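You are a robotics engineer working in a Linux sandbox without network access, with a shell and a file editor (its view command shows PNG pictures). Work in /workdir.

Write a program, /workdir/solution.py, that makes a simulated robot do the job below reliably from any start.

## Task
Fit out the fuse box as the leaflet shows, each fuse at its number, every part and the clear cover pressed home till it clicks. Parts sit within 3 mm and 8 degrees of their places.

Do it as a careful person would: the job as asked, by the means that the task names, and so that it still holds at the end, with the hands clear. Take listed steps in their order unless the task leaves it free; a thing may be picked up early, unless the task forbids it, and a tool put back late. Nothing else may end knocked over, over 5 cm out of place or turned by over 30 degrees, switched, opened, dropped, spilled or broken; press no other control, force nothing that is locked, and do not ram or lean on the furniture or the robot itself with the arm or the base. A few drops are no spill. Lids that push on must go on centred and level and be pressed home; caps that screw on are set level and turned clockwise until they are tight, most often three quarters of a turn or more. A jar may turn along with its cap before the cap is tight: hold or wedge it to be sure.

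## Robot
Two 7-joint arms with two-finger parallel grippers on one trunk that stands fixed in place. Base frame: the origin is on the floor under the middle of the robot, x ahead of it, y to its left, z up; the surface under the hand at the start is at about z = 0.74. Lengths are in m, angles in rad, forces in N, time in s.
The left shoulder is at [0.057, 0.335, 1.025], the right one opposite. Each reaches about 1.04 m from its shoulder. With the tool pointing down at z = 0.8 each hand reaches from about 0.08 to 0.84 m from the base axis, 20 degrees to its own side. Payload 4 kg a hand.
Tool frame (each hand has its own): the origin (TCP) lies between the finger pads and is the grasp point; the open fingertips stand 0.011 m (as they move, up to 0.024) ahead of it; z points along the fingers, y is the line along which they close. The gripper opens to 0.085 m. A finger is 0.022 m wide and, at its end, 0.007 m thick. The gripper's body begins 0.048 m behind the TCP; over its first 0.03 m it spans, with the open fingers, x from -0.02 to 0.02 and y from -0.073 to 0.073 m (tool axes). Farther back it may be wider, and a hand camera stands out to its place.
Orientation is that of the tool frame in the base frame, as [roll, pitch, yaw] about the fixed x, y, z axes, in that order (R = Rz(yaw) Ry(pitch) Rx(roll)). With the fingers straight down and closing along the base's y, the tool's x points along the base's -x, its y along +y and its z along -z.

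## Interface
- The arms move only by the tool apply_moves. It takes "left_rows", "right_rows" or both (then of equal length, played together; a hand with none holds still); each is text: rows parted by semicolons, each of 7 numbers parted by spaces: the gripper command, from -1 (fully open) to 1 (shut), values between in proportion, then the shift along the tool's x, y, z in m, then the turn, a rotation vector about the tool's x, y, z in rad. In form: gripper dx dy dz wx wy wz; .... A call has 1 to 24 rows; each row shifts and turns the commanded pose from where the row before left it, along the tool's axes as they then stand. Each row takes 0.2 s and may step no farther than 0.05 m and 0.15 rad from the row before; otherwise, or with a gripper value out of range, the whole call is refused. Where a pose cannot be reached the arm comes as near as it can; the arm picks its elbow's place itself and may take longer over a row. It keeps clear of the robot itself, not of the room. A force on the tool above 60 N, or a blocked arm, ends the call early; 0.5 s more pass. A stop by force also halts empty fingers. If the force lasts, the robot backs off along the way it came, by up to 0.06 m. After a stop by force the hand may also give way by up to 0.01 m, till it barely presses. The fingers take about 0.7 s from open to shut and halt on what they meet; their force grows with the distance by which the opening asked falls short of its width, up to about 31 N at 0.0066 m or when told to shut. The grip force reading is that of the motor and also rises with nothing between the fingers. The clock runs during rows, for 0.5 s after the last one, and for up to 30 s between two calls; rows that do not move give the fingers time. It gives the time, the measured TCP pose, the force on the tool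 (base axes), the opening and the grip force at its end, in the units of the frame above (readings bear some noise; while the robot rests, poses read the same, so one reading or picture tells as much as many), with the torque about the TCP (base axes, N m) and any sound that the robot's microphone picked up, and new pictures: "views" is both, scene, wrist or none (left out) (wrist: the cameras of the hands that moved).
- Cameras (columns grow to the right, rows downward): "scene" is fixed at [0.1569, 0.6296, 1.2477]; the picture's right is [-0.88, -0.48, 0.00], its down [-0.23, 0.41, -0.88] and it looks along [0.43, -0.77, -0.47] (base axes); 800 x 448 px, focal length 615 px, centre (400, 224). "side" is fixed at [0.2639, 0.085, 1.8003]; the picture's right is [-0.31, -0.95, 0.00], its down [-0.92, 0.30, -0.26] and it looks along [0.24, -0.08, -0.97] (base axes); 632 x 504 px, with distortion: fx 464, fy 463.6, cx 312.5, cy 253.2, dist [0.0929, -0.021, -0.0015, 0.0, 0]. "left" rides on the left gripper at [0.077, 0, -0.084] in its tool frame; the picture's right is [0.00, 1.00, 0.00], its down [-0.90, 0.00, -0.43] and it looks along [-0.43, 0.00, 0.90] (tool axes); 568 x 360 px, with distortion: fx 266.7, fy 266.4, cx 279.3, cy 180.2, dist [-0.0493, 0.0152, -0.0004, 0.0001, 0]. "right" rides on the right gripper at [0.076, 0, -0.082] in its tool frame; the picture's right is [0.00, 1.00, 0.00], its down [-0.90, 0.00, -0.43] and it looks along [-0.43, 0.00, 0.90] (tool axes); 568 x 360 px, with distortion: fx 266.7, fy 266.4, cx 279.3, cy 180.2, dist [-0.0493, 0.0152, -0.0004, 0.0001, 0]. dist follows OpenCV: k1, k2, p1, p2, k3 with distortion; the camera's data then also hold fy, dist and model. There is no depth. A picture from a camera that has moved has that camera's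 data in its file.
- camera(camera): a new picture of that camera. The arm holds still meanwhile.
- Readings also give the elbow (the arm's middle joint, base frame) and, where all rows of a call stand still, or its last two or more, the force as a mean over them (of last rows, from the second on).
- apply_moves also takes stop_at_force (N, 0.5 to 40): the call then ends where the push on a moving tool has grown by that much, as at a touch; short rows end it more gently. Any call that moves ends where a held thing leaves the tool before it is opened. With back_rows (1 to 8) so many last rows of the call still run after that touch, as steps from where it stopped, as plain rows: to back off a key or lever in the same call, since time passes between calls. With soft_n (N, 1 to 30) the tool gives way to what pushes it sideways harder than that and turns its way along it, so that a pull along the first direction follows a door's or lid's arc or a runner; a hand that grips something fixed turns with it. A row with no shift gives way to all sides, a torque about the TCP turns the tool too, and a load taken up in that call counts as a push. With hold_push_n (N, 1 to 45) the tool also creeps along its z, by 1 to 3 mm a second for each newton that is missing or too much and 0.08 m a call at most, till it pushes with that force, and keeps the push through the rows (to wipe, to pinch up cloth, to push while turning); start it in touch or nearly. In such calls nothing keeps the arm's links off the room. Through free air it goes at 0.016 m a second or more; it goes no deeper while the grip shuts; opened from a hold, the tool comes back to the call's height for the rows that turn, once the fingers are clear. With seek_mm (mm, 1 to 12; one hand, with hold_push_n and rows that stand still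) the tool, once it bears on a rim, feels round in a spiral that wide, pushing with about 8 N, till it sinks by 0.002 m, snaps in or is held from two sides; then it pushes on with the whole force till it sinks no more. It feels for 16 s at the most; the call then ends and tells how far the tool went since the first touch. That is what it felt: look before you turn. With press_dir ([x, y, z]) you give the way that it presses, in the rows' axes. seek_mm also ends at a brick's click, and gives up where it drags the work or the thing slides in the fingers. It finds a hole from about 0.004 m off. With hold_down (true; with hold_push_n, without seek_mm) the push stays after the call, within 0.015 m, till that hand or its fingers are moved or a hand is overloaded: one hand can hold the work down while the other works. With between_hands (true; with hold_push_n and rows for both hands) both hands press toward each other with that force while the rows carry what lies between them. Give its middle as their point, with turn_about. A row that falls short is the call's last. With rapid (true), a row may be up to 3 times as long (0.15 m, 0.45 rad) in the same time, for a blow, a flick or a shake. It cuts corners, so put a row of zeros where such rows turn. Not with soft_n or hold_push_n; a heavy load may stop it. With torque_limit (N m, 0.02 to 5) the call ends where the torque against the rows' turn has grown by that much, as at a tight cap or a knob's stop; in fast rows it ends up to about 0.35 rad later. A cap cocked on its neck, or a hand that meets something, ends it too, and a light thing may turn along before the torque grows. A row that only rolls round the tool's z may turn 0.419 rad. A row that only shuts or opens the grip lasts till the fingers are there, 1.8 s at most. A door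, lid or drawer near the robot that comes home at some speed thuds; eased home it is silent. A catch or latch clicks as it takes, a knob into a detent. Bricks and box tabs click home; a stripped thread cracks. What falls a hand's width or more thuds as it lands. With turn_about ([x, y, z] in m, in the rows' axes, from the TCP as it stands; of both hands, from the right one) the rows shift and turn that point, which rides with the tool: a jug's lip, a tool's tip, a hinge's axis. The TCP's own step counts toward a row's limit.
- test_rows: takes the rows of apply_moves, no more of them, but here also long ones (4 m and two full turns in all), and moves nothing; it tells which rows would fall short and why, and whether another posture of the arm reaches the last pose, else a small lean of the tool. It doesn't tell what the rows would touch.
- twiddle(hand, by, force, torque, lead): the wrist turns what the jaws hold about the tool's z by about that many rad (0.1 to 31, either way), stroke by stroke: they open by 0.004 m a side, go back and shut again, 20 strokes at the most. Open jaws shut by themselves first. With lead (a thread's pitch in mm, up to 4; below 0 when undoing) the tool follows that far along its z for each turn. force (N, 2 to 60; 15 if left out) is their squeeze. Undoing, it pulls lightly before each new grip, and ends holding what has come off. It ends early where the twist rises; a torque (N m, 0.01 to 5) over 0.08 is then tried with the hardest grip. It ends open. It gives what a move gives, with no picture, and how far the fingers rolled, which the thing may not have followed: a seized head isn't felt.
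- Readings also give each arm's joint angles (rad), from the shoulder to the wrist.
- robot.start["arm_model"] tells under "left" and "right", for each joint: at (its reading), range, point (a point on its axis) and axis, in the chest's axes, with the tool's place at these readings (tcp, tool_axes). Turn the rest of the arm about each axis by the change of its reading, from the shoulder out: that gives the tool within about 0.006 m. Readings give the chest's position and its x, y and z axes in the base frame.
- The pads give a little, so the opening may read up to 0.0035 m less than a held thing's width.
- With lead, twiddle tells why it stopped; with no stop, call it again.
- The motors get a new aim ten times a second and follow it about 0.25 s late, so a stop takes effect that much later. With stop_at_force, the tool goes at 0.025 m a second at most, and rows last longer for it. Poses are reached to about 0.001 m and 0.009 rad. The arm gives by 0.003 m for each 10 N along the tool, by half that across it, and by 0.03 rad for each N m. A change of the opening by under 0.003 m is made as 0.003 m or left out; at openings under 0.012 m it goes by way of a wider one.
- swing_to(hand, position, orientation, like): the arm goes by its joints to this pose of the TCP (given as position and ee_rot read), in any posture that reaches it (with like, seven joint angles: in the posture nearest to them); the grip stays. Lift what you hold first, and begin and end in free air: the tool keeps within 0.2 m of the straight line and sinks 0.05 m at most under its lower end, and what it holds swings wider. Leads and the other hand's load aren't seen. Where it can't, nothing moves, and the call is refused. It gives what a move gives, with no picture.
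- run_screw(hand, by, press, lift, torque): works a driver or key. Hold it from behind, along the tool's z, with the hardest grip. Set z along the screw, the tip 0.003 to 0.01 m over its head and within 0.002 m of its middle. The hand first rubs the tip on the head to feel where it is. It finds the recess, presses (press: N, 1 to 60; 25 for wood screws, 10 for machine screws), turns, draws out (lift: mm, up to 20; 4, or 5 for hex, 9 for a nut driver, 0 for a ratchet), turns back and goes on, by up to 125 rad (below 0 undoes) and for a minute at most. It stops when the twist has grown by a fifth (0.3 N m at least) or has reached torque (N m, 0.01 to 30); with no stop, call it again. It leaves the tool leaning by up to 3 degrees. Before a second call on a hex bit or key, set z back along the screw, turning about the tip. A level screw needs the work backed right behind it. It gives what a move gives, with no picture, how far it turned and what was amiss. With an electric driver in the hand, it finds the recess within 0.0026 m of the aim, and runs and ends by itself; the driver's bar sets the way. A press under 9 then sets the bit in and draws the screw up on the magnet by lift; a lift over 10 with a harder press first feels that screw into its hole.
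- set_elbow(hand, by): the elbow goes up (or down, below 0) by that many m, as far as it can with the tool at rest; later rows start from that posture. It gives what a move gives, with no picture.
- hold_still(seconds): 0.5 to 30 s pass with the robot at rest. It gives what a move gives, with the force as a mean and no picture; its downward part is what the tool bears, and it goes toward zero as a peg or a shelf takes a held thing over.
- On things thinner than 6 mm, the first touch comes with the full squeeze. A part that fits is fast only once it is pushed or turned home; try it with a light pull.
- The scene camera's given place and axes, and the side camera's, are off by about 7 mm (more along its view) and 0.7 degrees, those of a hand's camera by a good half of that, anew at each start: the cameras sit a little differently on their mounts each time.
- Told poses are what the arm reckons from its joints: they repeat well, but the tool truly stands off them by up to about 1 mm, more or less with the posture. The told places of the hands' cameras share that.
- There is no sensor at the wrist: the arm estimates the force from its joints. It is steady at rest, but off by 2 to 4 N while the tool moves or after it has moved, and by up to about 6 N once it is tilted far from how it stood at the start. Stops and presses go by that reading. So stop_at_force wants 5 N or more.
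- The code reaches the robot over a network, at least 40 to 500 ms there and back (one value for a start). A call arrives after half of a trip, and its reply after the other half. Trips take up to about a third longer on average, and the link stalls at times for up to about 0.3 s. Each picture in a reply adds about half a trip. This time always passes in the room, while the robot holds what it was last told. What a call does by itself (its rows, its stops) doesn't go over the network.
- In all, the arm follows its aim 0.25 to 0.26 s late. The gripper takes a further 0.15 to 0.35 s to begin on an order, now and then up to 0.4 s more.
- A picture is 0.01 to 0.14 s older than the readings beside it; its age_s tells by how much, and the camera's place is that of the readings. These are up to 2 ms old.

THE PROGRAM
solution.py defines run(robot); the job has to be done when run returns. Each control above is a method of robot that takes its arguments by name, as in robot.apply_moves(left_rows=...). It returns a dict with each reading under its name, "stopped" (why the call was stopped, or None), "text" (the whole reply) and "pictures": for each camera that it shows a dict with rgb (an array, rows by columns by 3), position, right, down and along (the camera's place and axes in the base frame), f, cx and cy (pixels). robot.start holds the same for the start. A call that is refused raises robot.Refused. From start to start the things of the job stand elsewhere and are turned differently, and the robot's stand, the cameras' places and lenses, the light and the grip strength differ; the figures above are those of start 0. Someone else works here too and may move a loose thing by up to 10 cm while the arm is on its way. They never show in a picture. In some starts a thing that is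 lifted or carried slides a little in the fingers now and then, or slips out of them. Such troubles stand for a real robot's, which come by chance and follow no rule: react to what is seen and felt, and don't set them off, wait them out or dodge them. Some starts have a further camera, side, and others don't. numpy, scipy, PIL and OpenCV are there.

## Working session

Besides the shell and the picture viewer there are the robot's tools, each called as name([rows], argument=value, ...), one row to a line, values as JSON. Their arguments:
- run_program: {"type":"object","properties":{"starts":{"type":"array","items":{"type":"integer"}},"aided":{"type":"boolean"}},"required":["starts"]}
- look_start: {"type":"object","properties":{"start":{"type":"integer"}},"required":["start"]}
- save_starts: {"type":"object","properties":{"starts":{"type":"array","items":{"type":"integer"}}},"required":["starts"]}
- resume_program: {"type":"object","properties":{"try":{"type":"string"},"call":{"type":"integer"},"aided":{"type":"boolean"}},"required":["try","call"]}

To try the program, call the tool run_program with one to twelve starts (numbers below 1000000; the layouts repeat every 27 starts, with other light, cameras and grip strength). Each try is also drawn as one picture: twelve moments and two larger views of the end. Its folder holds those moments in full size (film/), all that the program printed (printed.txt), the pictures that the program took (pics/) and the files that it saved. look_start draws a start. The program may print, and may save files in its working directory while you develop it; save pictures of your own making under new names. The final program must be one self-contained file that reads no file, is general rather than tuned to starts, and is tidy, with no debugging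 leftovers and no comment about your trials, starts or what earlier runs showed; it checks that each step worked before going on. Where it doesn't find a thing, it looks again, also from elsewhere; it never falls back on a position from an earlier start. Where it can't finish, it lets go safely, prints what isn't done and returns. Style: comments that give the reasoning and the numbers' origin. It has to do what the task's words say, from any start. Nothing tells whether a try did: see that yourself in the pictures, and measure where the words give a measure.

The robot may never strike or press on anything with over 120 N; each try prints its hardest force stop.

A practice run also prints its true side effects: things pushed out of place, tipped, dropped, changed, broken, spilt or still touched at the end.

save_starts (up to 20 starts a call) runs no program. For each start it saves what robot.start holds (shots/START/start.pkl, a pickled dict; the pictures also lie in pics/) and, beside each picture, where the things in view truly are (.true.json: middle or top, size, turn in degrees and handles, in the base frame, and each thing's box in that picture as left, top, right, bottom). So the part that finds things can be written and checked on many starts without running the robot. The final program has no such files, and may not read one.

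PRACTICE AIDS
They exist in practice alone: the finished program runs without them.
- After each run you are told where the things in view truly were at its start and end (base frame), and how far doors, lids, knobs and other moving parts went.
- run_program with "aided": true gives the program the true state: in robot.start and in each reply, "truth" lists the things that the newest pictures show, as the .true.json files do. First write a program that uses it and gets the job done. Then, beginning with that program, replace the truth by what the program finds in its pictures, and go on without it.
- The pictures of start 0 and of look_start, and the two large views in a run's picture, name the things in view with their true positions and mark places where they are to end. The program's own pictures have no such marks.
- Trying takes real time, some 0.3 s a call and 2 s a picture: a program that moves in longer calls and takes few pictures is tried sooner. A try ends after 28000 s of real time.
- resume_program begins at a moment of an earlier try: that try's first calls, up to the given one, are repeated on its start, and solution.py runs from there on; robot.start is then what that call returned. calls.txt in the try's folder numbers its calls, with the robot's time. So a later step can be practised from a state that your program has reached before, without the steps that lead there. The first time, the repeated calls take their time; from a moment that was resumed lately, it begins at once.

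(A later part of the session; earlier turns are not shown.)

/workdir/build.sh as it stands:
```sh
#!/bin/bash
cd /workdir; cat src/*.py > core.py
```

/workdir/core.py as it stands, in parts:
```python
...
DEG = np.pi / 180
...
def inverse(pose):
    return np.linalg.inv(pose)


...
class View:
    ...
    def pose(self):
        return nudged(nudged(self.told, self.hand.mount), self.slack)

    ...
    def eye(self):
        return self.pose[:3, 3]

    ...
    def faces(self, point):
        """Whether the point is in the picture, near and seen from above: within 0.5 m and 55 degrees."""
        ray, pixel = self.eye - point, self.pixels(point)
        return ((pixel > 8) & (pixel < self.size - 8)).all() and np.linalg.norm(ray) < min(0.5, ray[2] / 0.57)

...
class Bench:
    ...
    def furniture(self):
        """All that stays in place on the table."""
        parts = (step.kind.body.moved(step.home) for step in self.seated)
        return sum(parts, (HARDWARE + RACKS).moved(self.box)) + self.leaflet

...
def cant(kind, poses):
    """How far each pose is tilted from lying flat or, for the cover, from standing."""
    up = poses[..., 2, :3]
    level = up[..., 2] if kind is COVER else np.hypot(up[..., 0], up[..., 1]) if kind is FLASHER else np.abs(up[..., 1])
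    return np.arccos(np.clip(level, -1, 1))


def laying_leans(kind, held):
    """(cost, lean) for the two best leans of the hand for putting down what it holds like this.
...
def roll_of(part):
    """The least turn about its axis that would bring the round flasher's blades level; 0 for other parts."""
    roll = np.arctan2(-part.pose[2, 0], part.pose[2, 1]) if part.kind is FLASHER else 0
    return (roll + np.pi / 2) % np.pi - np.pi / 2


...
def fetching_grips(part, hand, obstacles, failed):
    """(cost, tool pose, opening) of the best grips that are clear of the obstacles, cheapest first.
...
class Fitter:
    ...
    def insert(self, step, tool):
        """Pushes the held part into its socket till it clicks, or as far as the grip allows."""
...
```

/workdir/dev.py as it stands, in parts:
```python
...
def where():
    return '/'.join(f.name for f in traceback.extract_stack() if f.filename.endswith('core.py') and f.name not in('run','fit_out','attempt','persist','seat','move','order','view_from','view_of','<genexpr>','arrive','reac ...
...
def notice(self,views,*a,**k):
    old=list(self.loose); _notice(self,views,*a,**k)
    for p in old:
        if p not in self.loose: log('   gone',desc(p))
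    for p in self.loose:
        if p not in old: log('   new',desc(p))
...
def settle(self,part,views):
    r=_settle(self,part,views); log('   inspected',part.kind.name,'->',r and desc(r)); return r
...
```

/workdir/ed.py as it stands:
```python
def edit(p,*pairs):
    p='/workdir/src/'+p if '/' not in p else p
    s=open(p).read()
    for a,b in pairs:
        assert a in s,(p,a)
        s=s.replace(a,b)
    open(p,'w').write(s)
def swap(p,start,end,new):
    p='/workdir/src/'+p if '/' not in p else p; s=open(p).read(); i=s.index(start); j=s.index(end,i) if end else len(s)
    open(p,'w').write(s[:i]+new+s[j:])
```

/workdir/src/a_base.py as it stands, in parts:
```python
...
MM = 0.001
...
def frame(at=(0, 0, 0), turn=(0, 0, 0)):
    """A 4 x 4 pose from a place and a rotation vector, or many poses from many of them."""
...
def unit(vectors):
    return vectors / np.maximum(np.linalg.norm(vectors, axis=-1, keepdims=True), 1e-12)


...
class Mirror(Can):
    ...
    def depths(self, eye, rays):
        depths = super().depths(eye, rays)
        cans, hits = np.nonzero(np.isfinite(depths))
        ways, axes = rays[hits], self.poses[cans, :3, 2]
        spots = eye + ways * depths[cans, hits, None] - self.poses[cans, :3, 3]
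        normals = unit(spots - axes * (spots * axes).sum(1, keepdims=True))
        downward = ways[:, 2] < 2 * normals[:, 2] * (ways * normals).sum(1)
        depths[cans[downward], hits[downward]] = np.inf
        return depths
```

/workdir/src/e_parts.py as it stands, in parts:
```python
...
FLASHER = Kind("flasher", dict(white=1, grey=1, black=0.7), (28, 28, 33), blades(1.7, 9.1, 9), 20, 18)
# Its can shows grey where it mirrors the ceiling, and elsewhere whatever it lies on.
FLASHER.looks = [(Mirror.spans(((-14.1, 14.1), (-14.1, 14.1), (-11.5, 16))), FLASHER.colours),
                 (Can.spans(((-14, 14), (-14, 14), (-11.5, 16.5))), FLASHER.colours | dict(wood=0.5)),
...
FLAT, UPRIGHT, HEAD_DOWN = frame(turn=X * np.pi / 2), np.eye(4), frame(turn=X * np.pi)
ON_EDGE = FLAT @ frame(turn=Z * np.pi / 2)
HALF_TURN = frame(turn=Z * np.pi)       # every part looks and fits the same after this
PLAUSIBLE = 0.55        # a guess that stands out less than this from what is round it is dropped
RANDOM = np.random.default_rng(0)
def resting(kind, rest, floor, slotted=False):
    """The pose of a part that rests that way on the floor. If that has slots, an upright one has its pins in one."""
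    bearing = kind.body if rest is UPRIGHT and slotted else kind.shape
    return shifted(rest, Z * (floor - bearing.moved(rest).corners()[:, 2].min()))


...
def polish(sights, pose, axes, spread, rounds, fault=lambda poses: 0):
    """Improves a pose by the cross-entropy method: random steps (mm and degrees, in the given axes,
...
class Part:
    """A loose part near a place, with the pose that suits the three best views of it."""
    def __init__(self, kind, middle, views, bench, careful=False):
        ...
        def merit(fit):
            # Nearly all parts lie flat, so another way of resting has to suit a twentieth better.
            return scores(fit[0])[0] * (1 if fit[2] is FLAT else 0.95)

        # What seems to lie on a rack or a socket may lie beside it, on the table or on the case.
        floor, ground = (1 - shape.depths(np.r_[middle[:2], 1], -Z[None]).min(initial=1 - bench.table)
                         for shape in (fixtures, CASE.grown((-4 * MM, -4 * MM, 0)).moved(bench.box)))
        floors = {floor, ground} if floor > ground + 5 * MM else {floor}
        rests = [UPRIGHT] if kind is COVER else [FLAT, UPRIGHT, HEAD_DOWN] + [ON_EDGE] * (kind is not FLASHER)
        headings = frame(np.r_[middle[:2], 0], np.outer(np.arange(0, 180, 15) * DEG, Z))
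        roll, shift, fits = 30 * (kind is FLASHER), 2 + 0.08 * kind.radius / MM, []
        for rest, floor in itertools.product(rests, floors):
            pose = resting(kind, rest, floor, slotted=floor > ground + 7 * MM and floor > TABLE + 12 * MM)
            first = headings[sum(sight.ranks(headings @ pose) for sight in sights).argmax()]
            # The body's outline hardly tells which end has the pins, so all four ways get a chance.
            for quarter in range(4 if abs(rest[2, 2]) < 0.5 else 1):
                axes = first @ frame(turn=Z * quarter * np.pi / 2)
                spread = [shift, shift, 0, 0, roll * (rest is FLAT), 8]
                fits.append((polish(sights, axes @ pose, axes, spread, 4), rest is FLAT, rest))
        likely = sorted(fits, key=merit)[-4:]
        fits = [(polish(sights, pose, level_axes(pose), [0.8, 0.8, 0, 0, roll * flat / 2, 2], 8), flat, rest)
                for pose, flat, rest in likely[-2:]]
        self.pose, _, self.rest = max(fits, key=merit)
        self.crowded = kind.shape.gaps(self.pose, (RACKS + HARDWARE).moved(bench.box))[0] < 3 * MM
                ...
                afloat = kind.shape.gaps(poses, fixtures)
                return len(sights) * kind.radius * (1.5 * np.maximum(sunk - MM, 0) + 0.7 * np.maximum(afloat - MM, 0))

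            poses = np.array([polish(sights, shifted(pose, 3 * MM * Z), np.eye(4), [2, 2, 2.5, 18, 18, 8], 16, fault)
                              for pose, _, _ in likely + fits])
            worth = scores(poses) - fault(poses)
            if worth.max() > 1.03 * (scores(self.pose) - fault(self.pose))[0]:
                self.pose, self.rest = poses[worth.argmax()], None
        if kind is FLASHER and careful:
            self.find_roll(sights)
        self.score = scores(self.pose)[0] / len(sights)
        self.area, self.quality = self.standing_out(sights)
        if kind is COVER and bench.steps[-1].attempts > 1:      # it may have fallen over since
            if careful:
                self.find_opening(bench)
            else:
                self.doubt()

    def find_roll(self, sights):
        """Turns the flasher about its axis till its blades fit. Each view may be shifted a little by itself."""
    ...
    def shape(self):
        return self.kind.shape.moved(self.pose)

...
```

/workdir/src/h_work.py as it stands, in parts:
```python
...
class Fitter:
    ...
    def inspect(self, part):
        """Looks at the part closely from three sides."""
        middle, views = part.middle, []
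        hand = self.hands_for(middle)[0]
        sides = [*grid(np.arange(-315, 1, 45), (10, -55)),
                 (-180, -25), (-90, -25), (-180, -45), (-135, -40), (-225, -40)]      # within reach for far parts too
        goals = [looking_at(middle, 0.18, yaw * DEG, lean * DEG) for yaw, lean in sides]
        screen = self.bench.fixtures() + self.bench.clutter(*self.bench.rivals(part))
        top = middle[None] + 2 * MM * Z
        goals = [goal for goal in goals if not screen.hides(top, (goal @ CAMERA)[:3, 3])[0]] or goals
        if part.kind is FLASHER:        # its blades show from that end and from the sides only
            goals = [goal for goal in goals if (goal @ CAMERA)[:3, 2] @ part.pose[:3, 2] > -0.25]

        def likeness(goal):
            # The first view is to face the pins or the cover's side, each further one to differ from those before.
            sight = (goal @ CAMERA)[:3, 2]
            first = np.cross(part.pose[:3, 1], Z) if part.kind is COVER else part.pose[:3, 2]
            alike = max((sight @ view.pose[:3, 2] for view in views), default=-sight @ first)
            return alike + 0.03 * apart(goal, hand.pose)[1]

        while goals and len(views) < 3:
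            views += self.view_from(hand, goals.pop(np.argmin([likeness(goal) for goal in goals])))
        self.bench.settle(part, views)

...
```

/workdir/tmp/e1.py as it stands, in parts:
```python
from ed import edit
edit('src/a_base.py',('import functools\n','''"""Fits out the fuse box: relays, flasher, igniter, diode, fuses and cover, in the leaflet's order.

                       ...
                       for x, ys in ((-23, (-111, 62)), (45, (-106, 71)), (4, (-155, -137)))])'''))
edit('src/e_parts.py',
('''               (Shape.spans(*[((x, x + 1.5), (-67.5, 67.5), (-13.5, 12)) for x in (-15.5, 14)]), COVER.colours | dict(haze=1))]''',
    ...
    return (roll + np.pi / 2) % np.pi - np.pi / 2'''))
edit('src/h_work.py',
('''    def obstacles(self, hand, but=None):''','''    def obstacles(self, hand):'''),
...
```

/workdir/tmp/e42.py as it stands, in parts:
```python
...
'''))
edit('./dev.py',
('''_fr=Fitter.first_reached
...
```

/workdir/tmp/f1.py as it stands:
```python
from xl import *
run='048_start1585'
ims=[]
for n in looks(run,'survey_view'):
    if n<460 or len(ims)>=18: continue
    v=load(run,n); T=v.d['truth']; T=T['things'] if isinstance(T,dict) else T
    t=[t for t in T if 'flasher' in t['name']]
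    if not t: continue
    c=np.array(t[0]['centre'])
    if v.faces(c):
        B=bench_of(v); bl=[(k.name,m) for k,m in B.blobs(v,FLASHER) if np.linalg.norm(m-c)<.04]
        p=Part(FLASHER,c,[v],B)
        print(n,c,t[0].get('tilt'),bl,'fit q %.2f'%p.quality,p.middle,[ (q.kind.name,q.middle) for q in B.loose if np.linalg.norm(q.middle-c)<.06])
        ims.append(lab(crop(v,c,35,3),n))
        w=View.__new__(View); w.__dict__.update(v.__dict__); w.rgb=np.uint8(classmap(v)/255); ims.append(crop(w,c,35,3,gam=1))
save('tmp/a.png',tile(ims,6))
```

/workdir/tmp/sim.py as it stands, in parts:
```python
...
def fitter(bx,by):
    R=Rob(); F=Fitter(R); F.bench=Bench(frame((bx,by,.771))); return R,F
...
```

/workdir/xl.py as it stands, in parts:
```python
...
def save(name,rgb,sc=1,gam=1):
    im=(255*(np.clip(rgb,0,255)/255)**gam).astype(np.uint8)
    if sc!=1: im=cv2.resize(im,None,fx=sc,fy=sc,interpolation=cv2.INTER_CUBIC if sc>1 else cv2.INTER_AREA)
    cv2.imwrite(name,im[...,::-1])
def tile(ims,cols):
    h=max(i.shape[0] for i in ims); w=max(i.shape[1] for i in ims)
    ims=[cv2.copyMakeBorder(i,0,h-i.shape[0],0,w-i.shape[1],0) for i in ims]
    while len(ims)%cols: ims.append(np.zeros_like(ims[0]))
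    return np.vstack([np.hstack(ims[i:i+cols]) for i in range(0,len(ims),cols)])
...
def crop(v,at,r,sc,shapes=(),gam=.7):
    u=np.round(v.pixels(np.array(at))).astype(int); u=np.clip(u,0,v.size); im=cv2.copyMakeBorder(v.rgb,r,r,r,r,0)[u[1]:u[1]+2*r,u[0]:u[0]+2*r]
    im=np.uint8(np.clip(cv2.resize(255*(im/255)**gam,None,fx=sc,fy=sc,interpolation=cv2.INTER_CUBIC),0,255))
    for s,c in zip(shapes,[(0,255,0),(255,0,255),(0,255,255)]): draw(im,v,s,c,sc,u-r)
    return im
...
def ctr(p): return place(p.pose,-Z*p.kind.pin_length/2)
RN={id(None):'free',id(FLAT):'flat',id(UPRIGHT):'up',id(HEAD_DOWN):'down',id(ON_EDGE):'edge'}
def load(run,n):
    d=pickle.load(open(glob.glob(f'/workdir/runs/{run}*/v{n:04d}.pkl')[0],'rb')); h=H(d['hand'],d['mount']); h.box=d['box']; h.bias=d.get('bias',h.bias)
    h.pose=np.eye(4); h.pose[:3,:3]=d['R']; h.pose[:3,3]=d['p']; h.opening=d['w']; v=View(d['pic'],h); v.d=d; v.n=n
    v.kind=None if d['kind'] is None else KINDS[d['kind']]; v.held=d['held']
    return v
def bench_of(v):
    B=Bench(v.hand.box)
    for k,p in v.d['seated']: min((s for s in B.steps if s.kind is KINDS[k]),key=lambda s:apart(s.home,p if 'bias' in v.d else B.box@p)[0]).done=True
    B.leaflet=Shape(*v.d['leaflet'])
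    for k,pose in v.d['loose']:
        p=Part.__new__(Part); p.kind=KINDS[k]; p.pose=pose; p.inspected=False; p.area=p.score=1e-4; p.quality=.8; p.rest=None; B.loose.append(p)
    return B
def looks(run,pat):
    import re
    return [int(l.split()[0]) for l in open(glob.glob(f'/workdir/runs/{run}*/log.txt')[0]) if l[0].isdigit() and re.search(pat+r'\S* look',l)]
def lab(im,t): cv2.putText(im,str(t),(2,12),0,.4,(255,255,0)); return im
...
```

```bash
cd /workdir && cp -r src old/src_048 && time python tmp/f1.py && cat src/c_see.py
```

```text
467 [0.44 0.08 0.76] 31 [('flasher', array([0.45, 0.07, 0.75]))] fit q -0.00 [0.45 0.07 0.76] []
470 [0.44 0.08 0.76] 31 [('flasher', array([0.45, 0.08, 0.75]))] fit q 0.00 [0.45 0.07 0.76] []
473 [0.44 0.08 0.76] 31 [('flasher', array([0.45, 0.08, 0.75]))] fit q -0.00 [0.45 0.07 0.76] []
479 [0.44 0.08 0.76] 31 [('flasher', array([0.45, 0.06, 0.75]))] fit q -0.04 [0.45 0.08 0.76] []
484 [0.44 0.08 0.76] 31 [('flasher', array([0.45, 0.06, 0.75]))] fit q 0.55 [0.44 0.08 0.76] []
489 [0.44 0.08 0.76] 31 [('flasher', array([0.44, 0.08, 0.75]))] fit q -0.00 [0.45 0.07 0.76] []
492 [0.44 0.08 0.76] 31 [] fit q 0.00 [0.44 0.06 0.75] []
503 [0.44 0.08 0.76] 31 [] fit q 0.00 [0.44 0.08 0.76] []
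570 [0.44 0.08 0.76] 31 [('flasher', array([0.45, 0.07, 0.75]))] fit q 0.00 [0.45 0.07 0.76] []


# ---------------------------------------------------------------- pictures

# Each material as a line from shade to glint in log(R/G), log(B/G) and log brightness, all taken
# against the table's wood in the same picture, which cancels the camera's colour cast.
MATERIALS = {
    "wood": [(0.03, -0.03, -0.9), (0, 0, -0.3), (-0.06, 0.09, -0.3), (0, 0, 0), (0.02, -0.07, 0.25), (-0.03, 0, 0.65)],
    "black": [(-0.02, 0.08, -1.9), (-0.09, 0.17, -1.35), (-0.23, 0.38, -1.6), (-0.23, 0.38, -0.5)],
    "grey": [(-0.16, 0.25, -0.38), (-0.2, 0.3, -0.3), (-0.23, 0.35, 0.25)],
    "white": [(-0.22, 0.33, 0.45), (-0.22, 0.35, 1.1)],
    "green": [(-1.3, -0.55, -0.9), (-0.9, -0.25, -0.2), (-0.5, 0.1, 0.4)],
    "blue": [(-1.1, 1.05, -0.7), (-0.8, 1.0, -0.1), (-0.38, 0.65, 0.6)],
    "purple": [(0.3, 0.9, -0.7), (0.38, 1.2, 0.1), (0, 0.66, 0.55)],
    "red": [(1.3, 0.25, -0.7), (0.9, 0.36, -0.15), (0.15, 0.36, 0.45)],
    "brown": [(0.27, -0.14, -0.7), (0.22, -0.04, -0.3), (0.14, 0.14, 0)],
    "orange": [(0.32, -0.75, -0.3), (0.24, -0.4, 0.15), (0.15, -0.1, 0.4), (0, 0.2, 0.67)],
    "yellow": [(-0.1, -1.8, -0.5), (-0.11, -1.1, 0.15), (-0.13, -0.35, 0.6), (-0.16, -0.1, 0.8)]}
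NEUTRAL = dict(black=1, grey=1, white=1)
METAL = NEUTRAL | dict(wood=0.25)       # bright pins often mirror the wood


class View:
    """A picture from a hand's camera, with the lens and the pose that belong to it."""

    def __init__(self, picture, hand):
        self.rgb = np.uint8(picture["rgb"])
        self.size = np.array(self.rgb.shape[1::-1])
        self.focal = np.array([picture["f"], picture.get("fy", picture["f"])])
        self.centre = np.array([picture["cx"], picture["cy"]])
        self.dist = np.array(picture.get("dist", np.zeros(5)), float)
        axes = np.transpose([picture["right"], picture["down"], picture["along"]])
        self.told = frame(picture["position"] - hand.bias, Rotation.from_matrix(axes).as_rotvec())
        self.hand, self.tool = hand, hand.pose
        self.fingers = (finger_shape(hand.opening).grown(0.7 * MM) + PALM).moved(hand.pose)
        self.slack = np.zeros(6)    # how far the arm truly stood off its told pose

    @property
    def pose(self):
        return nudged(nudged(self.told, self.hand.mount), self.slack)

    @property
    def eye(self):
        return self.pose[:3, 3]

    def pixels(self, points):
        local = place(inverse(self.pose), points)
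        # Points behind the camera or far out of view are kept out of the picture.
        flat = np.clip(local[..., :2] / np.maximum(local[..., 2:], 1e-6), -2, 2)
        x, y = flat[..., 0], flat[..., 1]
        k1, k2, p1, p2, k3 = self.dist
        r2 = x * x + y * y
        swell = 1 + r2 * (k1 + r2 * (k2 + r2 * k3))
        bent = np.stack([x * swell + 2 * p1 * x * y + p2 * (r2 + 2 * x * x),
                         y * swell + 2 * p2 * x * y + p1 * (r2 + 2 * y * y)], -1)
        return bent * self.focal + self.centre

    def rays(self, pixels):
        flat = (np.reshape(pixels, (-1, 1, 2)) - self.centre) / self.focal
        flat = cv2.undistortPoints(flat, np.eye(3), self.dist).reshape(-1, 2)
        return np.c_[flat, np.ones(len(flat))] @ self.pose[:3, :3].T

    def on_level(self, pixels, z):
        """Where the rays of these pixels meet the level plane at height z."""
        rays = self.rays(pixels)
        return self.eye + rays * ((z - self.eye[2]) / np.minimum(rays[:, 2:], -1e-3))

    def sees(self, points, screen=Shape()):
        """Whether each point is well inside the picture and hidden neither by this hand nor by the screen."""
        pixels = self.pixels(points)
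        inside = ((pixels > 6) & (pixels < self.size - 7)).all(-1)
        return inside & ~(self.fingers + screen).hides(points, self.eye)

    def faces(self, point):
        """Whether the point is in the picture, near and seen from above: within 0.5 m and 55 degrees."""
        ray, pixel = self.eye - point, self.pixels(point)
        return ((pixel > 8) & (pixel < self.size - 8)).all() and np.linalg.norm(ray) < min(0.5, ray[2] / 0.57)

    def rating(self, point):
        """Less is better: the point's distance, and more for each of its neighbours that is out of sight."""
        return np.linalg.norm(self.eye - point) + (~self.sees(point + grid(*[(-0.015, 0.015)] * 2, [0]))).sum() * 0.1

    def colours(self, pixels):
        rows, columns = pixels[..., 1], pixels[..., 0]
        return np.stack([map_coordinates(self.rgb[..., k], [rows, columns], float, order=1, mode="nearest")
                         for k in range(3)], -1)

    def plan(self, image, pose, xs, ys):
        """An image as it falls on the x-y plane of a pose: a row for each x, a column for each y."""
        points = np.stack(np.meshgrid(xs, ys, 0, indexing="ij"), -1)[:, :, 0]
        return cv2.remap(image, np.float32(self.pixels(place(pose, points))), None, cv2.INTER_LINEAR,
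                         borderMode=cv2.BORDER_REPLICATE)

    def tones(self):
        """Each pixel's three values as MATERIALS has them."""
        red, green, blue = np.moveaxis(np.log(cv2.GaussianBlur(np.float32(self.rgb), (0, 0), 0.6) + 3), -1, 0)
        tones = np.stack([red - green, blue - green, (red + green + blue) / 3], -1)
        wood = np.float32([0.24, -0.38, 4.45])      # as an uncast camera shows it
        like_wood = (np.abs(tones - wood) < (0.14, 0.18, 0.6)).all(-1)
        return tones - (np.median(tones[like_wood], 0) if like_wood.mean() > 0.03 else wood)

    def tint(self):
        """How much bluer than wood each pixel is. Each wall of the clear cover adds 0.22, a stain 0.14 at most."""
        return cv2.GaussianBlur(self.tones[..., 1] - self.tones[..., 0], (0, 0), 1)

    def materials(self):
        """For each material, how likely each pixel shows it, from 0 to 255. Haze is wood behind the cover."""
        weights = np.float32([1, 0.75, 0.3])        # shading changes brightness most and red least
        tones, gaps = self.tones.reshape(-1, 3) * weights, []
        for knots in MATERIALS.values():
            knots, gap = np.float32(knots) * weights, np.inf
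            for a, b in zip(knots, knots[1:]):
                off = tones - a
                share = np.clip(off @ (b - a) / ((b - a) @ (b - a)), 0, 1)
                off -= share[:, None] * (b - a)
                gap = np.minimum(gap, np.einsum("ij,ij->i", off, off))
            gaps.append(np.sqrt(gap))
        likes = np.exp((np.min(gaps, 0) - gaps) / 0.03)
        maps = dict(zip(MATERIALS, np.uint8(255 * likes / likes.sum(0)).reshape(-1, *self.tint.shape)))
        return maps | dict(haze=np.uint8(maps["wood"] * np.interp(self.tint, (0.14, 0.21), (0, 1))))

    def shows(self, colours):
        """How well each pixel suits these materials, each of which has a weight up to 1."""
        return sum(self.materials[name] * np.float32(weight / 255) for name, weight in colours.items())


class Edges:
    """Points on a model's edges, each with the edge's direction, the way out of the model, and
    whether it is brighter (1) or darker (-1) inside than outside."""

    def __init__(self, table):
        self.table = np.reshape(table, (-1, 10))
        self.points, self.along, self.out = self.table[:, :3], self.table[:, 3:6], self.table[:, 6:9]
        self.sign = self.table[:, 9]

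    @staticmethod
    def line(a, b, out, sign):
        """Points about 3 mm apart. The last 0.8 mm at each end are left out, since the blur rounds the corners."""
        length = np.linalg.norm(b - a)
        count = int(np.clip((length - 1.6 * MM) / (3 * MM) + 1, 1, 24))
        along = (b - a) / length
        steps = ((np.arange(count) + 0.5) / count - 0.5) * max(length - 1.6 * MM, 0)
        return [np.r_[(a + b) / 2 + along * step, along, out, sign] for step in steps]

    @classmethod
    def rim(cls, x, y, z, half_x, half_y, sign):
        """A level rectangle, in mm."""
        middle, rows = np.array([x, y, z]) * MM, []
        for out, reach, along in ((X, half_x, Y * half_y), (Y, half_y, X * half_x)):
            for side in (-1, 1):
                at = middle + side * out * reach * MM
                rows += cls.line(at - along * MM, at + along * MM, side * out, sign)
        return rows

    def only(self, keep):
        return Edges(self.table[keep])

    def in_picture(self, view, pose):
        """Pixel and outward normal of each point."""
        pixels, ahead, outside = view.pixels(place(pose, [self.points, self.points + self.along * MM,
                                                          self.points + self.out * MM]))
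        normals = unit(ahead - pixels)[:, ::-1] * (-1, 1)
        return pixels, normals * np.where(((outside - pixels) * normals).sum(1) < 0, -1, 1)[:, None]


def steps_across(view, pixels, normals, sign, offsets):
    """How sharply the brightness changes across each edge point, at these offsets (pixels) from it."""
    spots = pixels[:, None] + normals[:, None] * offsets[:, None]
    across = normals[:, None] * 0.75
    along = across[..., ::-1] * (-1, 1)
    change = sum(view.colours(spots - across + k * along) - view.colours(spots + across + k * along)
                 for k in (-1, 0, 1)) / 3
    return change.mean(-1) * sign[:, None]


def snap(view, pose, edges, reach):
    """Moves each edge point to the sharpest step within reach (pixels). Gives the points, the
    pixels found, their normals and a weight that is 0 where no step shows."""
    pixels, normals = edges.in_picture(view, pose)
    offsets = np.arange(-reach, reach + 0.01, 0.25)
    steps = steps_across(view, pixels, normals, edges.sign, offsets)
    steps = cv2.GaussianBlur(steps, (9, 1), 2, borderType=cv2.BORDER_REPLICATE) if len(steps) else steps
    peaks = (steps[:, 1:-1] >= steps[:, :-2]) & (steps[:, 1:-1] > steps[:, 2:])
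    liked = peaks * steps[:, 1:-1] * np.exp(-0.5 * (offsets[1:-1] / reach) ** 2)
    best, rows = liked.argmax(1) + 1, np.arange(len(steps))
    before, top, after = (steps[rows, best + k] for k in (-1, 0, 1))
    fine = np.clip(0.5 * (before - after) / np.minimum(before - 2 * top + after, -1e-6), -1, 1)
    weight = np.clip((top - 2) / 8, 0, 1) * (liked.max(1) > 0)      # grain is about 2 grey levels
    return edges.points, pixels + normals * (offsets[best] + 0.25 * fine)[:, None], normals, weight


def adjust(sightings, unknowns, spreads, reaches):
    """Fits the unknowns (arrays, changed in place) to the edges in the pictures.

    sightings() lists (view, function that gives the model's pose, edges). Each unknown is drawn
    toward 0 by its spread. Gives, for each sighting, the share of its edge points that fit."""
    spreads = np.concatenate(spreads).astype(float)
    slots = [(array, k) for array in unknowns for k in range(len(array))]
    for reach in reaches:
        found = [(view, pose, snap(view, pose(), edges, reach)) for view, pose, edges in sightings()]
        weight = np.concatenate([marks[3] for _, _, marks in found])

        def misses():
            return np.concatenate([((view.pixels(place(pose(), points)) - pixels) * normals).sum(1)
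                                   for view, pose, (points, pixels, normals, _) in found])

        miss, slope = misses(), []
        for array, k in slots:
            array[k] += 0.01
            slope.append((misses() - miss) / 0.01)
            array[k] -= 0.01
        slope, now, step = np.transpose(slope), np.concatenate(unknowns), np.zeros(len(slots))
        for width in reach / np.array([2, 3, 4, 5]):
            # Neighbouring points err together, so each counts as good to one pixel only.
            trust = weight / (1 + ((miss + slope @ step) / width) ** 2)
            step = -np.linalg.solve(slope.T @ (slope * trust[:, None]) + np.diag(spreads ** -2),
                                    slope.T @ (trust * miss) + now / spreads ** 2)
        for (array, k), change in zip(slots, step):
            array[k] += change
    good = (np.abs(misses()) < 0.7) & (weight > 0.2)
    ends = np.cumsum([len(marks[3]) for _, _, marks in found])
    return [part.mean() if len(part) else 0.0 for part in np.split(good, ends[:-1])]
real	0m5.528s
user	0m10.236s
sys	0m0.289s
```

View /workdir/tmp/a.png

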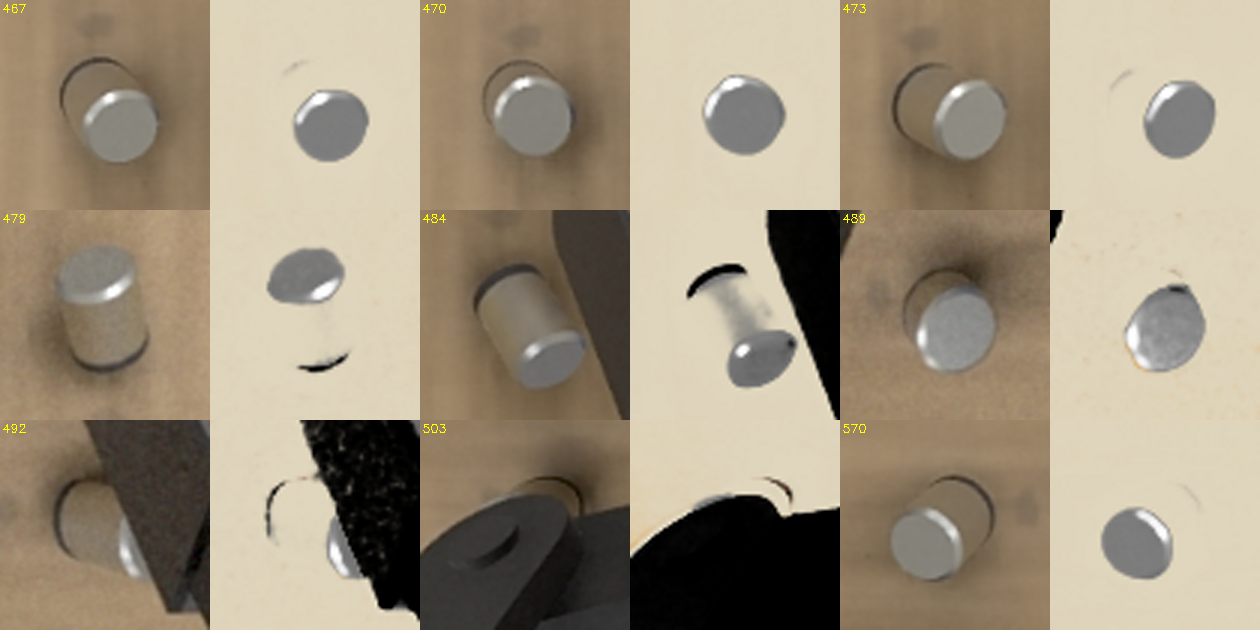

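```bash
cd /workdir && python - <<'E'
from ed import edit
edit('src/a_base.py',("""        normals = unit(spots - axes * (spots * axes).sum(1, keepdims=True))
""","""        heights = (spots * axes).sum(1, keepdims=True)
        normals = np.where(np.abs(heights) > self.halves[cans, 2:] - 0.01 * MM, axes, unit(spots - axes * heights))
"""))
edit('src/e_parts.py',("(-11.5, 16))), FLASHER.colours),","(-11.5, 16.6))), FLASHER.colours),"),
("""ON_EDGE = FLAT @ frame(turn=Z * np.pi / 2)
""","""ON_EDGE = FLAT @ frame(turn=Z * np.pi / 2)
LEANING = frame(turn=X * np.arctan2(9, 14.5))       # only the wide flasher stays on the tips of its blades and its rim
"""),
("""[FLAT, UPRIGHT, HEAD_DOWN] + [ON_EDGE] * (kind is not FLASHER)""","""[FLAT, UPRIGHT, HEAD_DOWN, LEANING if kind is FLASHER else ON_EDGE]"""),
("range(4 if abs(rest[2, 2]) < 0.5 else 1)","range(4 if abs(rest[2, 2]) < 0.9 else 1)"))
edit('src/h_work.py',("        if part.kind is FLASHER:        # its blades show from that end and from the sides only","        if part.kind is FLASHER and part.rest is FLAT:      # its blades show from that end and from the sides only"))
E
./build.sh; sed -i 's/RN={id(None)/RN={id(LEANING):"lean",id(None)/' xl.py; grep -n "RN\b\|ON_EDGE" dev.py | head
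cat > tmp/f2.py <<'E'
from xl import *
run='048_start1585'
ims=[]
for n in looks(run,'survey_view'):
    if n<460 or len(ims)>=18: continue
    v=load(run,n); T=v.d['truth']; T=T['things'] if isinstance(T,dict) else T
    t=[t for t in T if 'flasher' in t['name']]
    if not t: continue
    c=np.array(t[0]['centre'])
    if v.faces(c):
        B=bench_of(v); B.notice([v],wanted=FLASHER)
        ps=[q for q in B.loose if np.linalg.norm(q.middle-c)<.06]
        print(n,c*1000,[(q.kind.name,RN[id(q.rest)],round(q.quality,2),ctr(q)*1000,q.pose[:3,2]) for q in ps])
        ims.append(lab(crop(v,c,35,3,[q.shape() for q in ps]),n))
save('tmp/a.png',tile(ims,6))
E
time python tmp/f2.py; grep -n "inspect" runs/048_start1585/log.txt | tail -20
```

```text
53:RN={id(None):'free',id(FLAT):'flat',id(UPRIGHT):'up',id(HEAD_DOWN):'down',id(ON_EDGE):'edge'}
54:def desc(p): return f"{p.kind.name} {p.middle*1e3} {RN[id(p.rest)]} head {turn_of(level_axes(p.pose))[2]/DEG:.0f} cant {cant(p.kind,p.pose)/DEG:.0f} q {p.quality:.2f} cr {int(p.crowded)}"+(f" roll {roll_of(p)/DEG:.0f}" if p.kind is FLASHER else '')
467 [444.  79. 758.] [('flasher', 'lean', np.float64(0.75), array([441.91,  79.61, 757.56]), array([ 0.31, -0.43,  0.85]))]
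470 [444.  79. 758.] [('flasher', 'lean', np.float64(0.81), array([443.53,  80.16, 757.56]), array([ 0.27, -0.45,  0.85]))]
473 [444.  79. 758.] [('flasher', 'flat', np.float64(0.73), array([452.26,  75.08, 751.96]), array([-0.4 , -0.86,  0.32]))]
479 [444.  79. 758.] []
484 [444.  79. 758.] []
489 [444.  79. 758.] [('flasher', 'flat', np.float64(0.72), array([435.78,  75.9 , 752.26]), array([ 0.8 , -0.55,  0.25]))]
492 [444.  79. 758.] []
503 [444.  79. 758.] []
570 [444.  79. 758.] [('flasher', 'lean', np.float64(0.71), array([450.49,  81.23, 757.56]), array([-0.07, -0.52,  0.85]))]
573 [444.  79. 758.] [('flasher', 'lean', np.float64(0.8), array([447.92,  80.76, 757.56]), array([-0.01, -0.53,  0.85]))]
576 [444.  79. 758.] []
583 [444.  79. 758.] []
785 [444.  79. 758.] []
791 [444.  79. 758.] [('flasher', 'flat', np.float64(0.87), array([432.15,  77.79, 753.37]), array([ 1.  , -0.09,  0.01]))]
811 [444.  79. 758.] []
817 [444.  79. 758.] [('flasher', 'flat', np.float64(0.75), array([448.45,  87.38, 752.91]), array([ 0.38, -0.92,  0.11]))]
820 [444.  79. 758.] []
893 [444.  79. 758.] [('flasher', 'flat', np.float64(0.69), array([438.39,  68.77, 752.76]), array([0.87, 0.47, 0.14]))]
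1223:   inspected igniter -> igniter [397.  150.7 751.4] flat head -16 cant 0 q 0.88 cr 0
1237:1465 2522s put_in/locate/inspect r 15 [399.  164.7 829.6] w85.1 F [ 1.  1. -1.]   [ 0.8  1.1 -0.5  0.9  0.5  1.4  0.3] el 1.24
1238:1466 put_in/locate/inspect look 
1239:1468 2526s put_in/locate/inspect r 16 [397.2 143.3 829.8] w85.1 F [ 0. -1. -0.]   [ 0.9  0.8 -0.1  1.4 -0.   0.9 -1.6] el 1.32
1240:1469 2528s put_in/locate/inspect r 6 [397.1 135.  829.7] w85.1 F [0. 0. 0.]   [ 0.9  0.8  0.1  1.5 -0.3  0.8 -2.3] el 1.33
1241:1470 put_in/locate/inspect look 
1242:1472 2532s put_in/locate/inspect r 11 [412.1 149.7 829.4] w85.1 F [ 1. -1. -0.]   [ 0.7  1.  -0.3  1.   0.1  1.3 -0.9] el 1.26
1243:1473 put_in/locate/inspect look 
1244:   inspected igniter -> igniter [397.1 151.1 751.4] flat head -16 cant 0 q 0.87 cr 0
1382:1607 2747s put_in/locate/inspect/park r 13 [ 431.2 -500.   990.2] w0.0 F [ 1.  0. -1.]   [-0.2  0.3  0.4  1.7 -0.1  1.2  0.1] el 1.43
1383:1609 2750s put_in/locate/inspect l 7 [538.1 270.9 839.4] w85.1 F [ 3. -1.  0.]   [-0.1  0.7 -0.3  1.5  0.1  1.  -0.9] el 1.34
1384:1610 put_in/locate/inspect look 
1385:1612 2756s put_in/locate/inspect l 16 [522.9 254.6 839.5] w85.1 F [ 2. -1.  1.]   [-0.3  0.7 -0.8  1.8  0.7  0.9  0.7] el 1.34
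1386:1613 2758s put_in/locate/inspect l 6 [518.3 250.2 839.1] w85.1 F [3. 0. 1.]   [-0.3  0.8 -0.9  1.8  1.   1.   1.3] el 1.33
1387:1614 put_in/locate/inspect look 
1388:1616 2762s put_in/locate/inspect l 16 [518.5 260.2 839.8] w85.1 F [ 3. -1. -1.]   [-0.1  0.6 -0.4  1.9  0.5  0.7 -0.5] el 1.37
1389:1617 2766s put_in/locate/inspect l 16 [517.  270.2 839.3] w85.1 F [ 2. -2.  0.]   [ 0.1  0.5  0.1  1.9 -0.2  0.6 -2.1] el 1.39
1390:1618 2767s put_in/locate/inspect l 1 [518.3 271.5 839. ] w85.1 F [ 3. -1.  1.]   [ 0.1  0.5  0.1  1.9 -0.3  0.6 -2.2] el 1.38
1391:1619 put_in/locate/inspect look 
1392:   inspected blue 15 A fuse -> blue 15 A fuse [527.5 260.  759.1] free head 2 cant 89 q 0.79 cr 1
real	0m18.899s
user	0m34.250s
sys	0m0.542s
```

View /workdir/tmp/a.png

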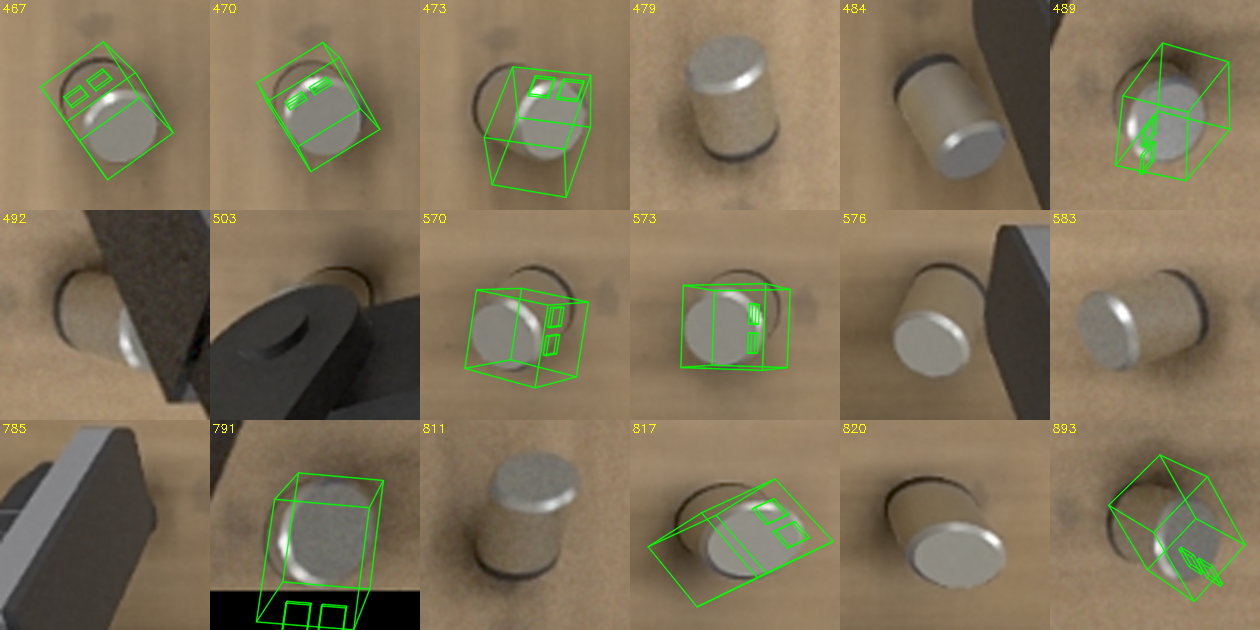

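```bash
cd /workdir && python - <<'E'
from ed import edit
edit('src/h_work.py',("        if part.kind is FLASHER and part.rest is FLAT:      # its blades show from that end and from the sides only","        if part.kind is FLASHER and cant(FLASHER, part.pose) < 30 * DEG:    # its blades show from that end and the sides"))
edit('./dev.py',("RN={id(None)","RN={id(LEANING):'lean',id(None)"))
E
./build.sh; cat tmp/sim.py | head -60
cat > tmp/f3.py <<'E'
from xl import *
run='048_start1585'
ims=[]; c=np.array([.444,.079,.758])
for ns,first in (((467,479,583),473),((470,484,811),489),((573,583,820),791),((473,576,811),817),((893,484,583),893)):
    vs=[load(run,n) for n in ns]; v=load(run,first); B=bench_of(v); B.notice([v],wanted=FLASHER)
    p=[q for q in B.loose if np.linalg.norm(q.middle-c)<.04][0]
    q=B.settle(p,vs)
    print(ns,None if q is None else (q.kind.name,RN[id(q.rest)],round(q.quality,2),ctr(q)*1000,q.pose[:3,2],roll_of(q)/DEG))
    for v in vs: ims.append(lab(crop(v,c,35,3,[q.shape()] if q else []),v.n))
save('tmp/a.png',tile(ims,6))
pickle.dump((q.pose,first),open('tmp/lean.pkl','wb'))
E
time python tmp/f3.py
```

```text
import sys; sys.path.insert(0,'/workdir')
from xl import *
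import core
M=pickle.load(open('/workdir/runs/036_start0/ik.pkl','rb'))
class Rob:
    """kinematics only"""
    Refused=KeyError
    def __init__(s):
        s.arms={n:Arm(M['model'][n],M['chest']) for n in('left','right')}; s.j={n:Arm.EASY.copy() for n in s.arms}; s.w=dict(left=.085,right=.085)
        s.start=dict(s.rep(),**{'arm_model':M['model'],'chest position':M['chest']}); s.rows=0; s.swings=0
    def rep(s):
        r=dict(text='',stopped=None)
        for n,a in s.arms.items():
            T=a.posed(s.j[n])[0]; r.update({n+'_position':T[:3,3],n+'_ee_rot':Rotation.from_matrix(T[:3,:3]).as_euler('xyz'),n+'_gripper_width':s.w[n],n+'_joint angles':s.j[n]})
        return r
    def test_rows(s,**k): return dict(text='every row is in reach')
    def apply_moves(s,**k):
        for n,a in s.arms.items():
            if n+'_rows' in k:
                T=a.posed(s.j[n])[0]
                for row in k[n+'_rows'].split(';'):
                    v=np.array(row.split(),float); T=T@frame(v[1:4],v[4:]); j=a.after(s.j[n],[T],9); s.rows+=1
                    if j is not None: s.j[n]=j
        return s.rep()
    def swing_to(s,hand,like,**k): s.j[hand]=np.array(like); s.swings+=1; return s.rep()
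def fitter(bx,by):
    R=Rob(); F=Fitter(R); F.bench=Bench(frame((bx,by,.771))); return R,F
def setj(F,R,j,n='right'): R.j[n]=np.array(j,float); getattr(F,n).read(R.rep())
(467, 479, 583) ('flasher', 'lean', np.float64(0.63), array([450.87,  80.05, 757.56]), array([-0.07, -0.52,  0.85]), np.float64(-2.0000000000000027))
(470, 484, 811) ('flasher', 'lean', np.float64(0.73), array([443.49,  80.12, 757.56]), array([ 0.29, -0.44,  0.85]), np.float64(12.000000000000004))
(573, 583, 820) ('flasher', 'lean', np.float64(0.68), array([441.02,  75.01, 757.56]), array([ 0.43, -0.3 ,  0.85]), np.float64(-38.0))
(473, 576, 811) ('flasher', 'lean', np.float64(0.72), array([444.1 ,  80.48, 757.56]), array([ 0.21, -0.48,  0.85]), np.float64(62.00000000000001))
(893, 484, 583) ('flasher', 'lean', np.float64(0.65), array([446.31,  80.49, 757.56]), array([ 0.1 , -0.52,  0.85]), np.float64(4.000000000000005))
real	0m29.174s
user	0m54.194s
sys	0m0.524s
```

View /workdir/tmp/a.png

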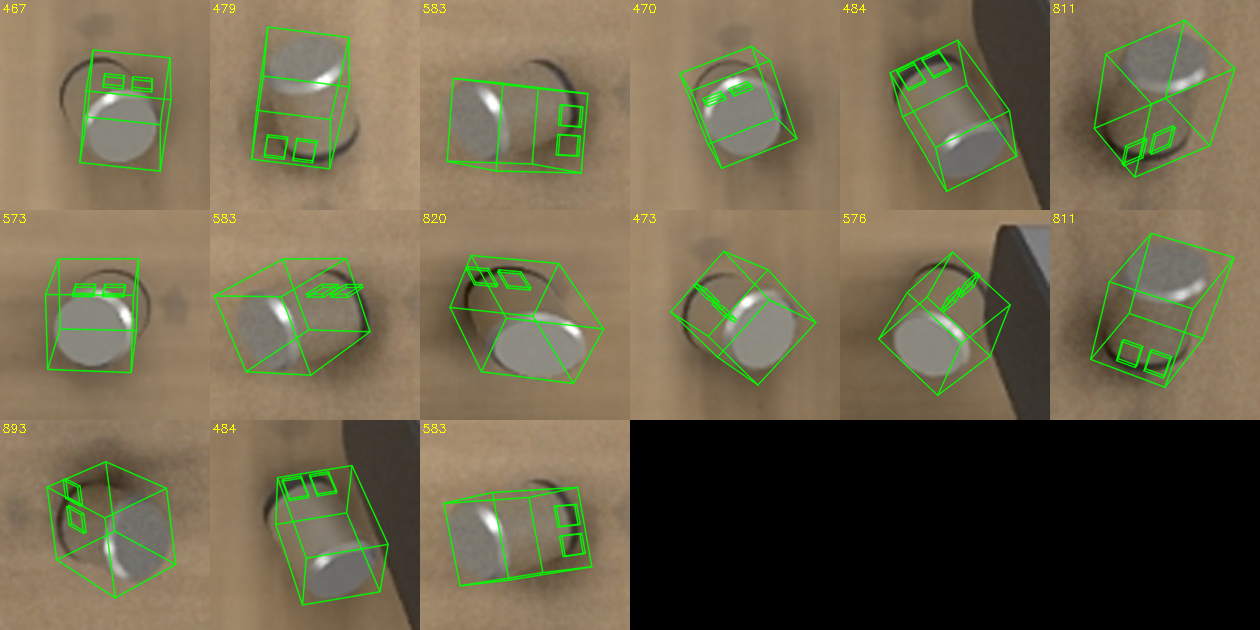

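```bash
cd /workdir && python - <<'E'
from ed import edit
edit('src/e_parts.py',("""        if kind is FLASHER and careful:
            self.find_roll(sights)
""","""        if self.rest is LEANING and careful:        # only its thin rim tells which way it leans
            self.pose = polish(sights, self.pose, np.eye(4), [3, 3, 0, 0, 0, 20], 16)
        elif kind is FLASHER and careful:
            self.find_roll(sights)
"""))
E
./build.sh; time python tmp/f3.py
cat > tmp/f4.py <<'E'
import sys; sys.path.insert(0,'/workdir/tmp')
from sim import *
R,F=fitter(.6,0)
for head in range(0,360,45):
    p=Part.__new__(Part); p.kind=FLASHER; p.pose=frame((.44,.08,0),Z*head*DEG)@resting(FLASHER,LEANING,F.bench.table); p.rest=LEANING; p.crowded=False
    g=fetching_grips(p,F.right,F.bench.furniture(),[])
    if not g: print(head,'none'); continue
    c,t,o=g[0]; held=inverse(t)@p.pose
    print(head,len(g),'cost %.1f'%c,'open %.0f'%(o*1e3),'z',t[:3,2],'held',held[:3,3]*1e3,held[:3,2],[(round(a,1),round(b/DEG)) for a,b in laying_leans(FLASHER,held)])
E
python tmp/f4.py
```

```text
(467, 479, 583) ('flasher', 'lean', np.float64(0.64), array([448.89,  79.83, 757.56]), array([-0.02, -0.53,  0.85]), np.float64(0.0))
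(470, 484, 811) ('flasher', 'lean', np.float64(0.73), array([444.1 ,  80.53, 757.56]), array([ 0.24, -0.47,  0.85]), np.float64(0.0))
(573, 583, 820) ('flasher', 'lean', np.float64(0.72), array([446.05,  79.69, 757.56]), array([ 0.1 , -0.52,  0.85]), np.float64(0.0))
(473, 576, 811) ('flasher', 'lean', np.float64(0.72), array([444.23,  80.35, 757.56]), array([ 0.21, -0.48,  0.85]), np.float64(0.0))
0 16 cost 2.9 open 40 z [ 0.  0. -1.] held [ 0.    0.   18.19] [-0.53  0.   -0.85] [(np.float64(2.0), -58), (np.float64(3.3), -38)]
45 16 cost 2.9 open 40 z [ 0.  0. -1.] held [ 0.    0.   18.19] [-0.53  0.   -0.85] [(np.float64(2.0), -58), (np.float64(3.3), -38)]
90 16 cost 2.9 open 40 z [ 0.  0. -1.] held [ 0.    0.   18.19] [-0.53  0.   -0.85] [(np.float64(2.0), -58), (np.float64(3.3), -38)]
135 16 cost 2.9 open 40 z [ 0.  0. -1.] held [-0.    0.   18.19] [-0.53 -0.   -0.85] [(np.float64(2.0), -58), (np.float64(3.3), -38)]
180 16 cost 2.9 open 40 z [ 0.  0. -1.] held [ 0.    0.   18.19] [-0.53  0.   -0.85] [(np.float64(2.0), -58), (np.float64(3.3), -38)]
225 16 cost 2.9 open 40 z [ 0.  0. -1.] held [ 0.    0.   18.19] [-0.53  0.   -0.85] [(np.float64(2.0), -58), (np.float64(3.3), -38)]
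270 16 cost 2.9 open 40 z [ 0.  0. -1.] held [ 0.    0.   18.19] [-0.53  0.   -0.85] [(np.float64(2.0), -58), (np.float64(3.3), -38)]
315 16 cost 2.9 open 40 z [ 0.  0. -1.] held [ 0.    0.   18.19] [-0.53 -0.   -0.85] [(np.float64(2.0), -58), (np.float64(3.3), -38)]Traceback (most recent call last):
  File "/workdir/tmp/f3.py", line 6, in <module>
    p=[q for q in B.loose if np.linalg.norm(q.middle-c)<.04][0]
      ~~~~~~~~~~~~~~~~~~~~~~~~~~~~~~~~~~~~~~~~~~~~~~~~~~~~~~^^^
IndexError: list index out of range

real	0m25.854s
user	0m48.476s
sys	0m0.475s
```

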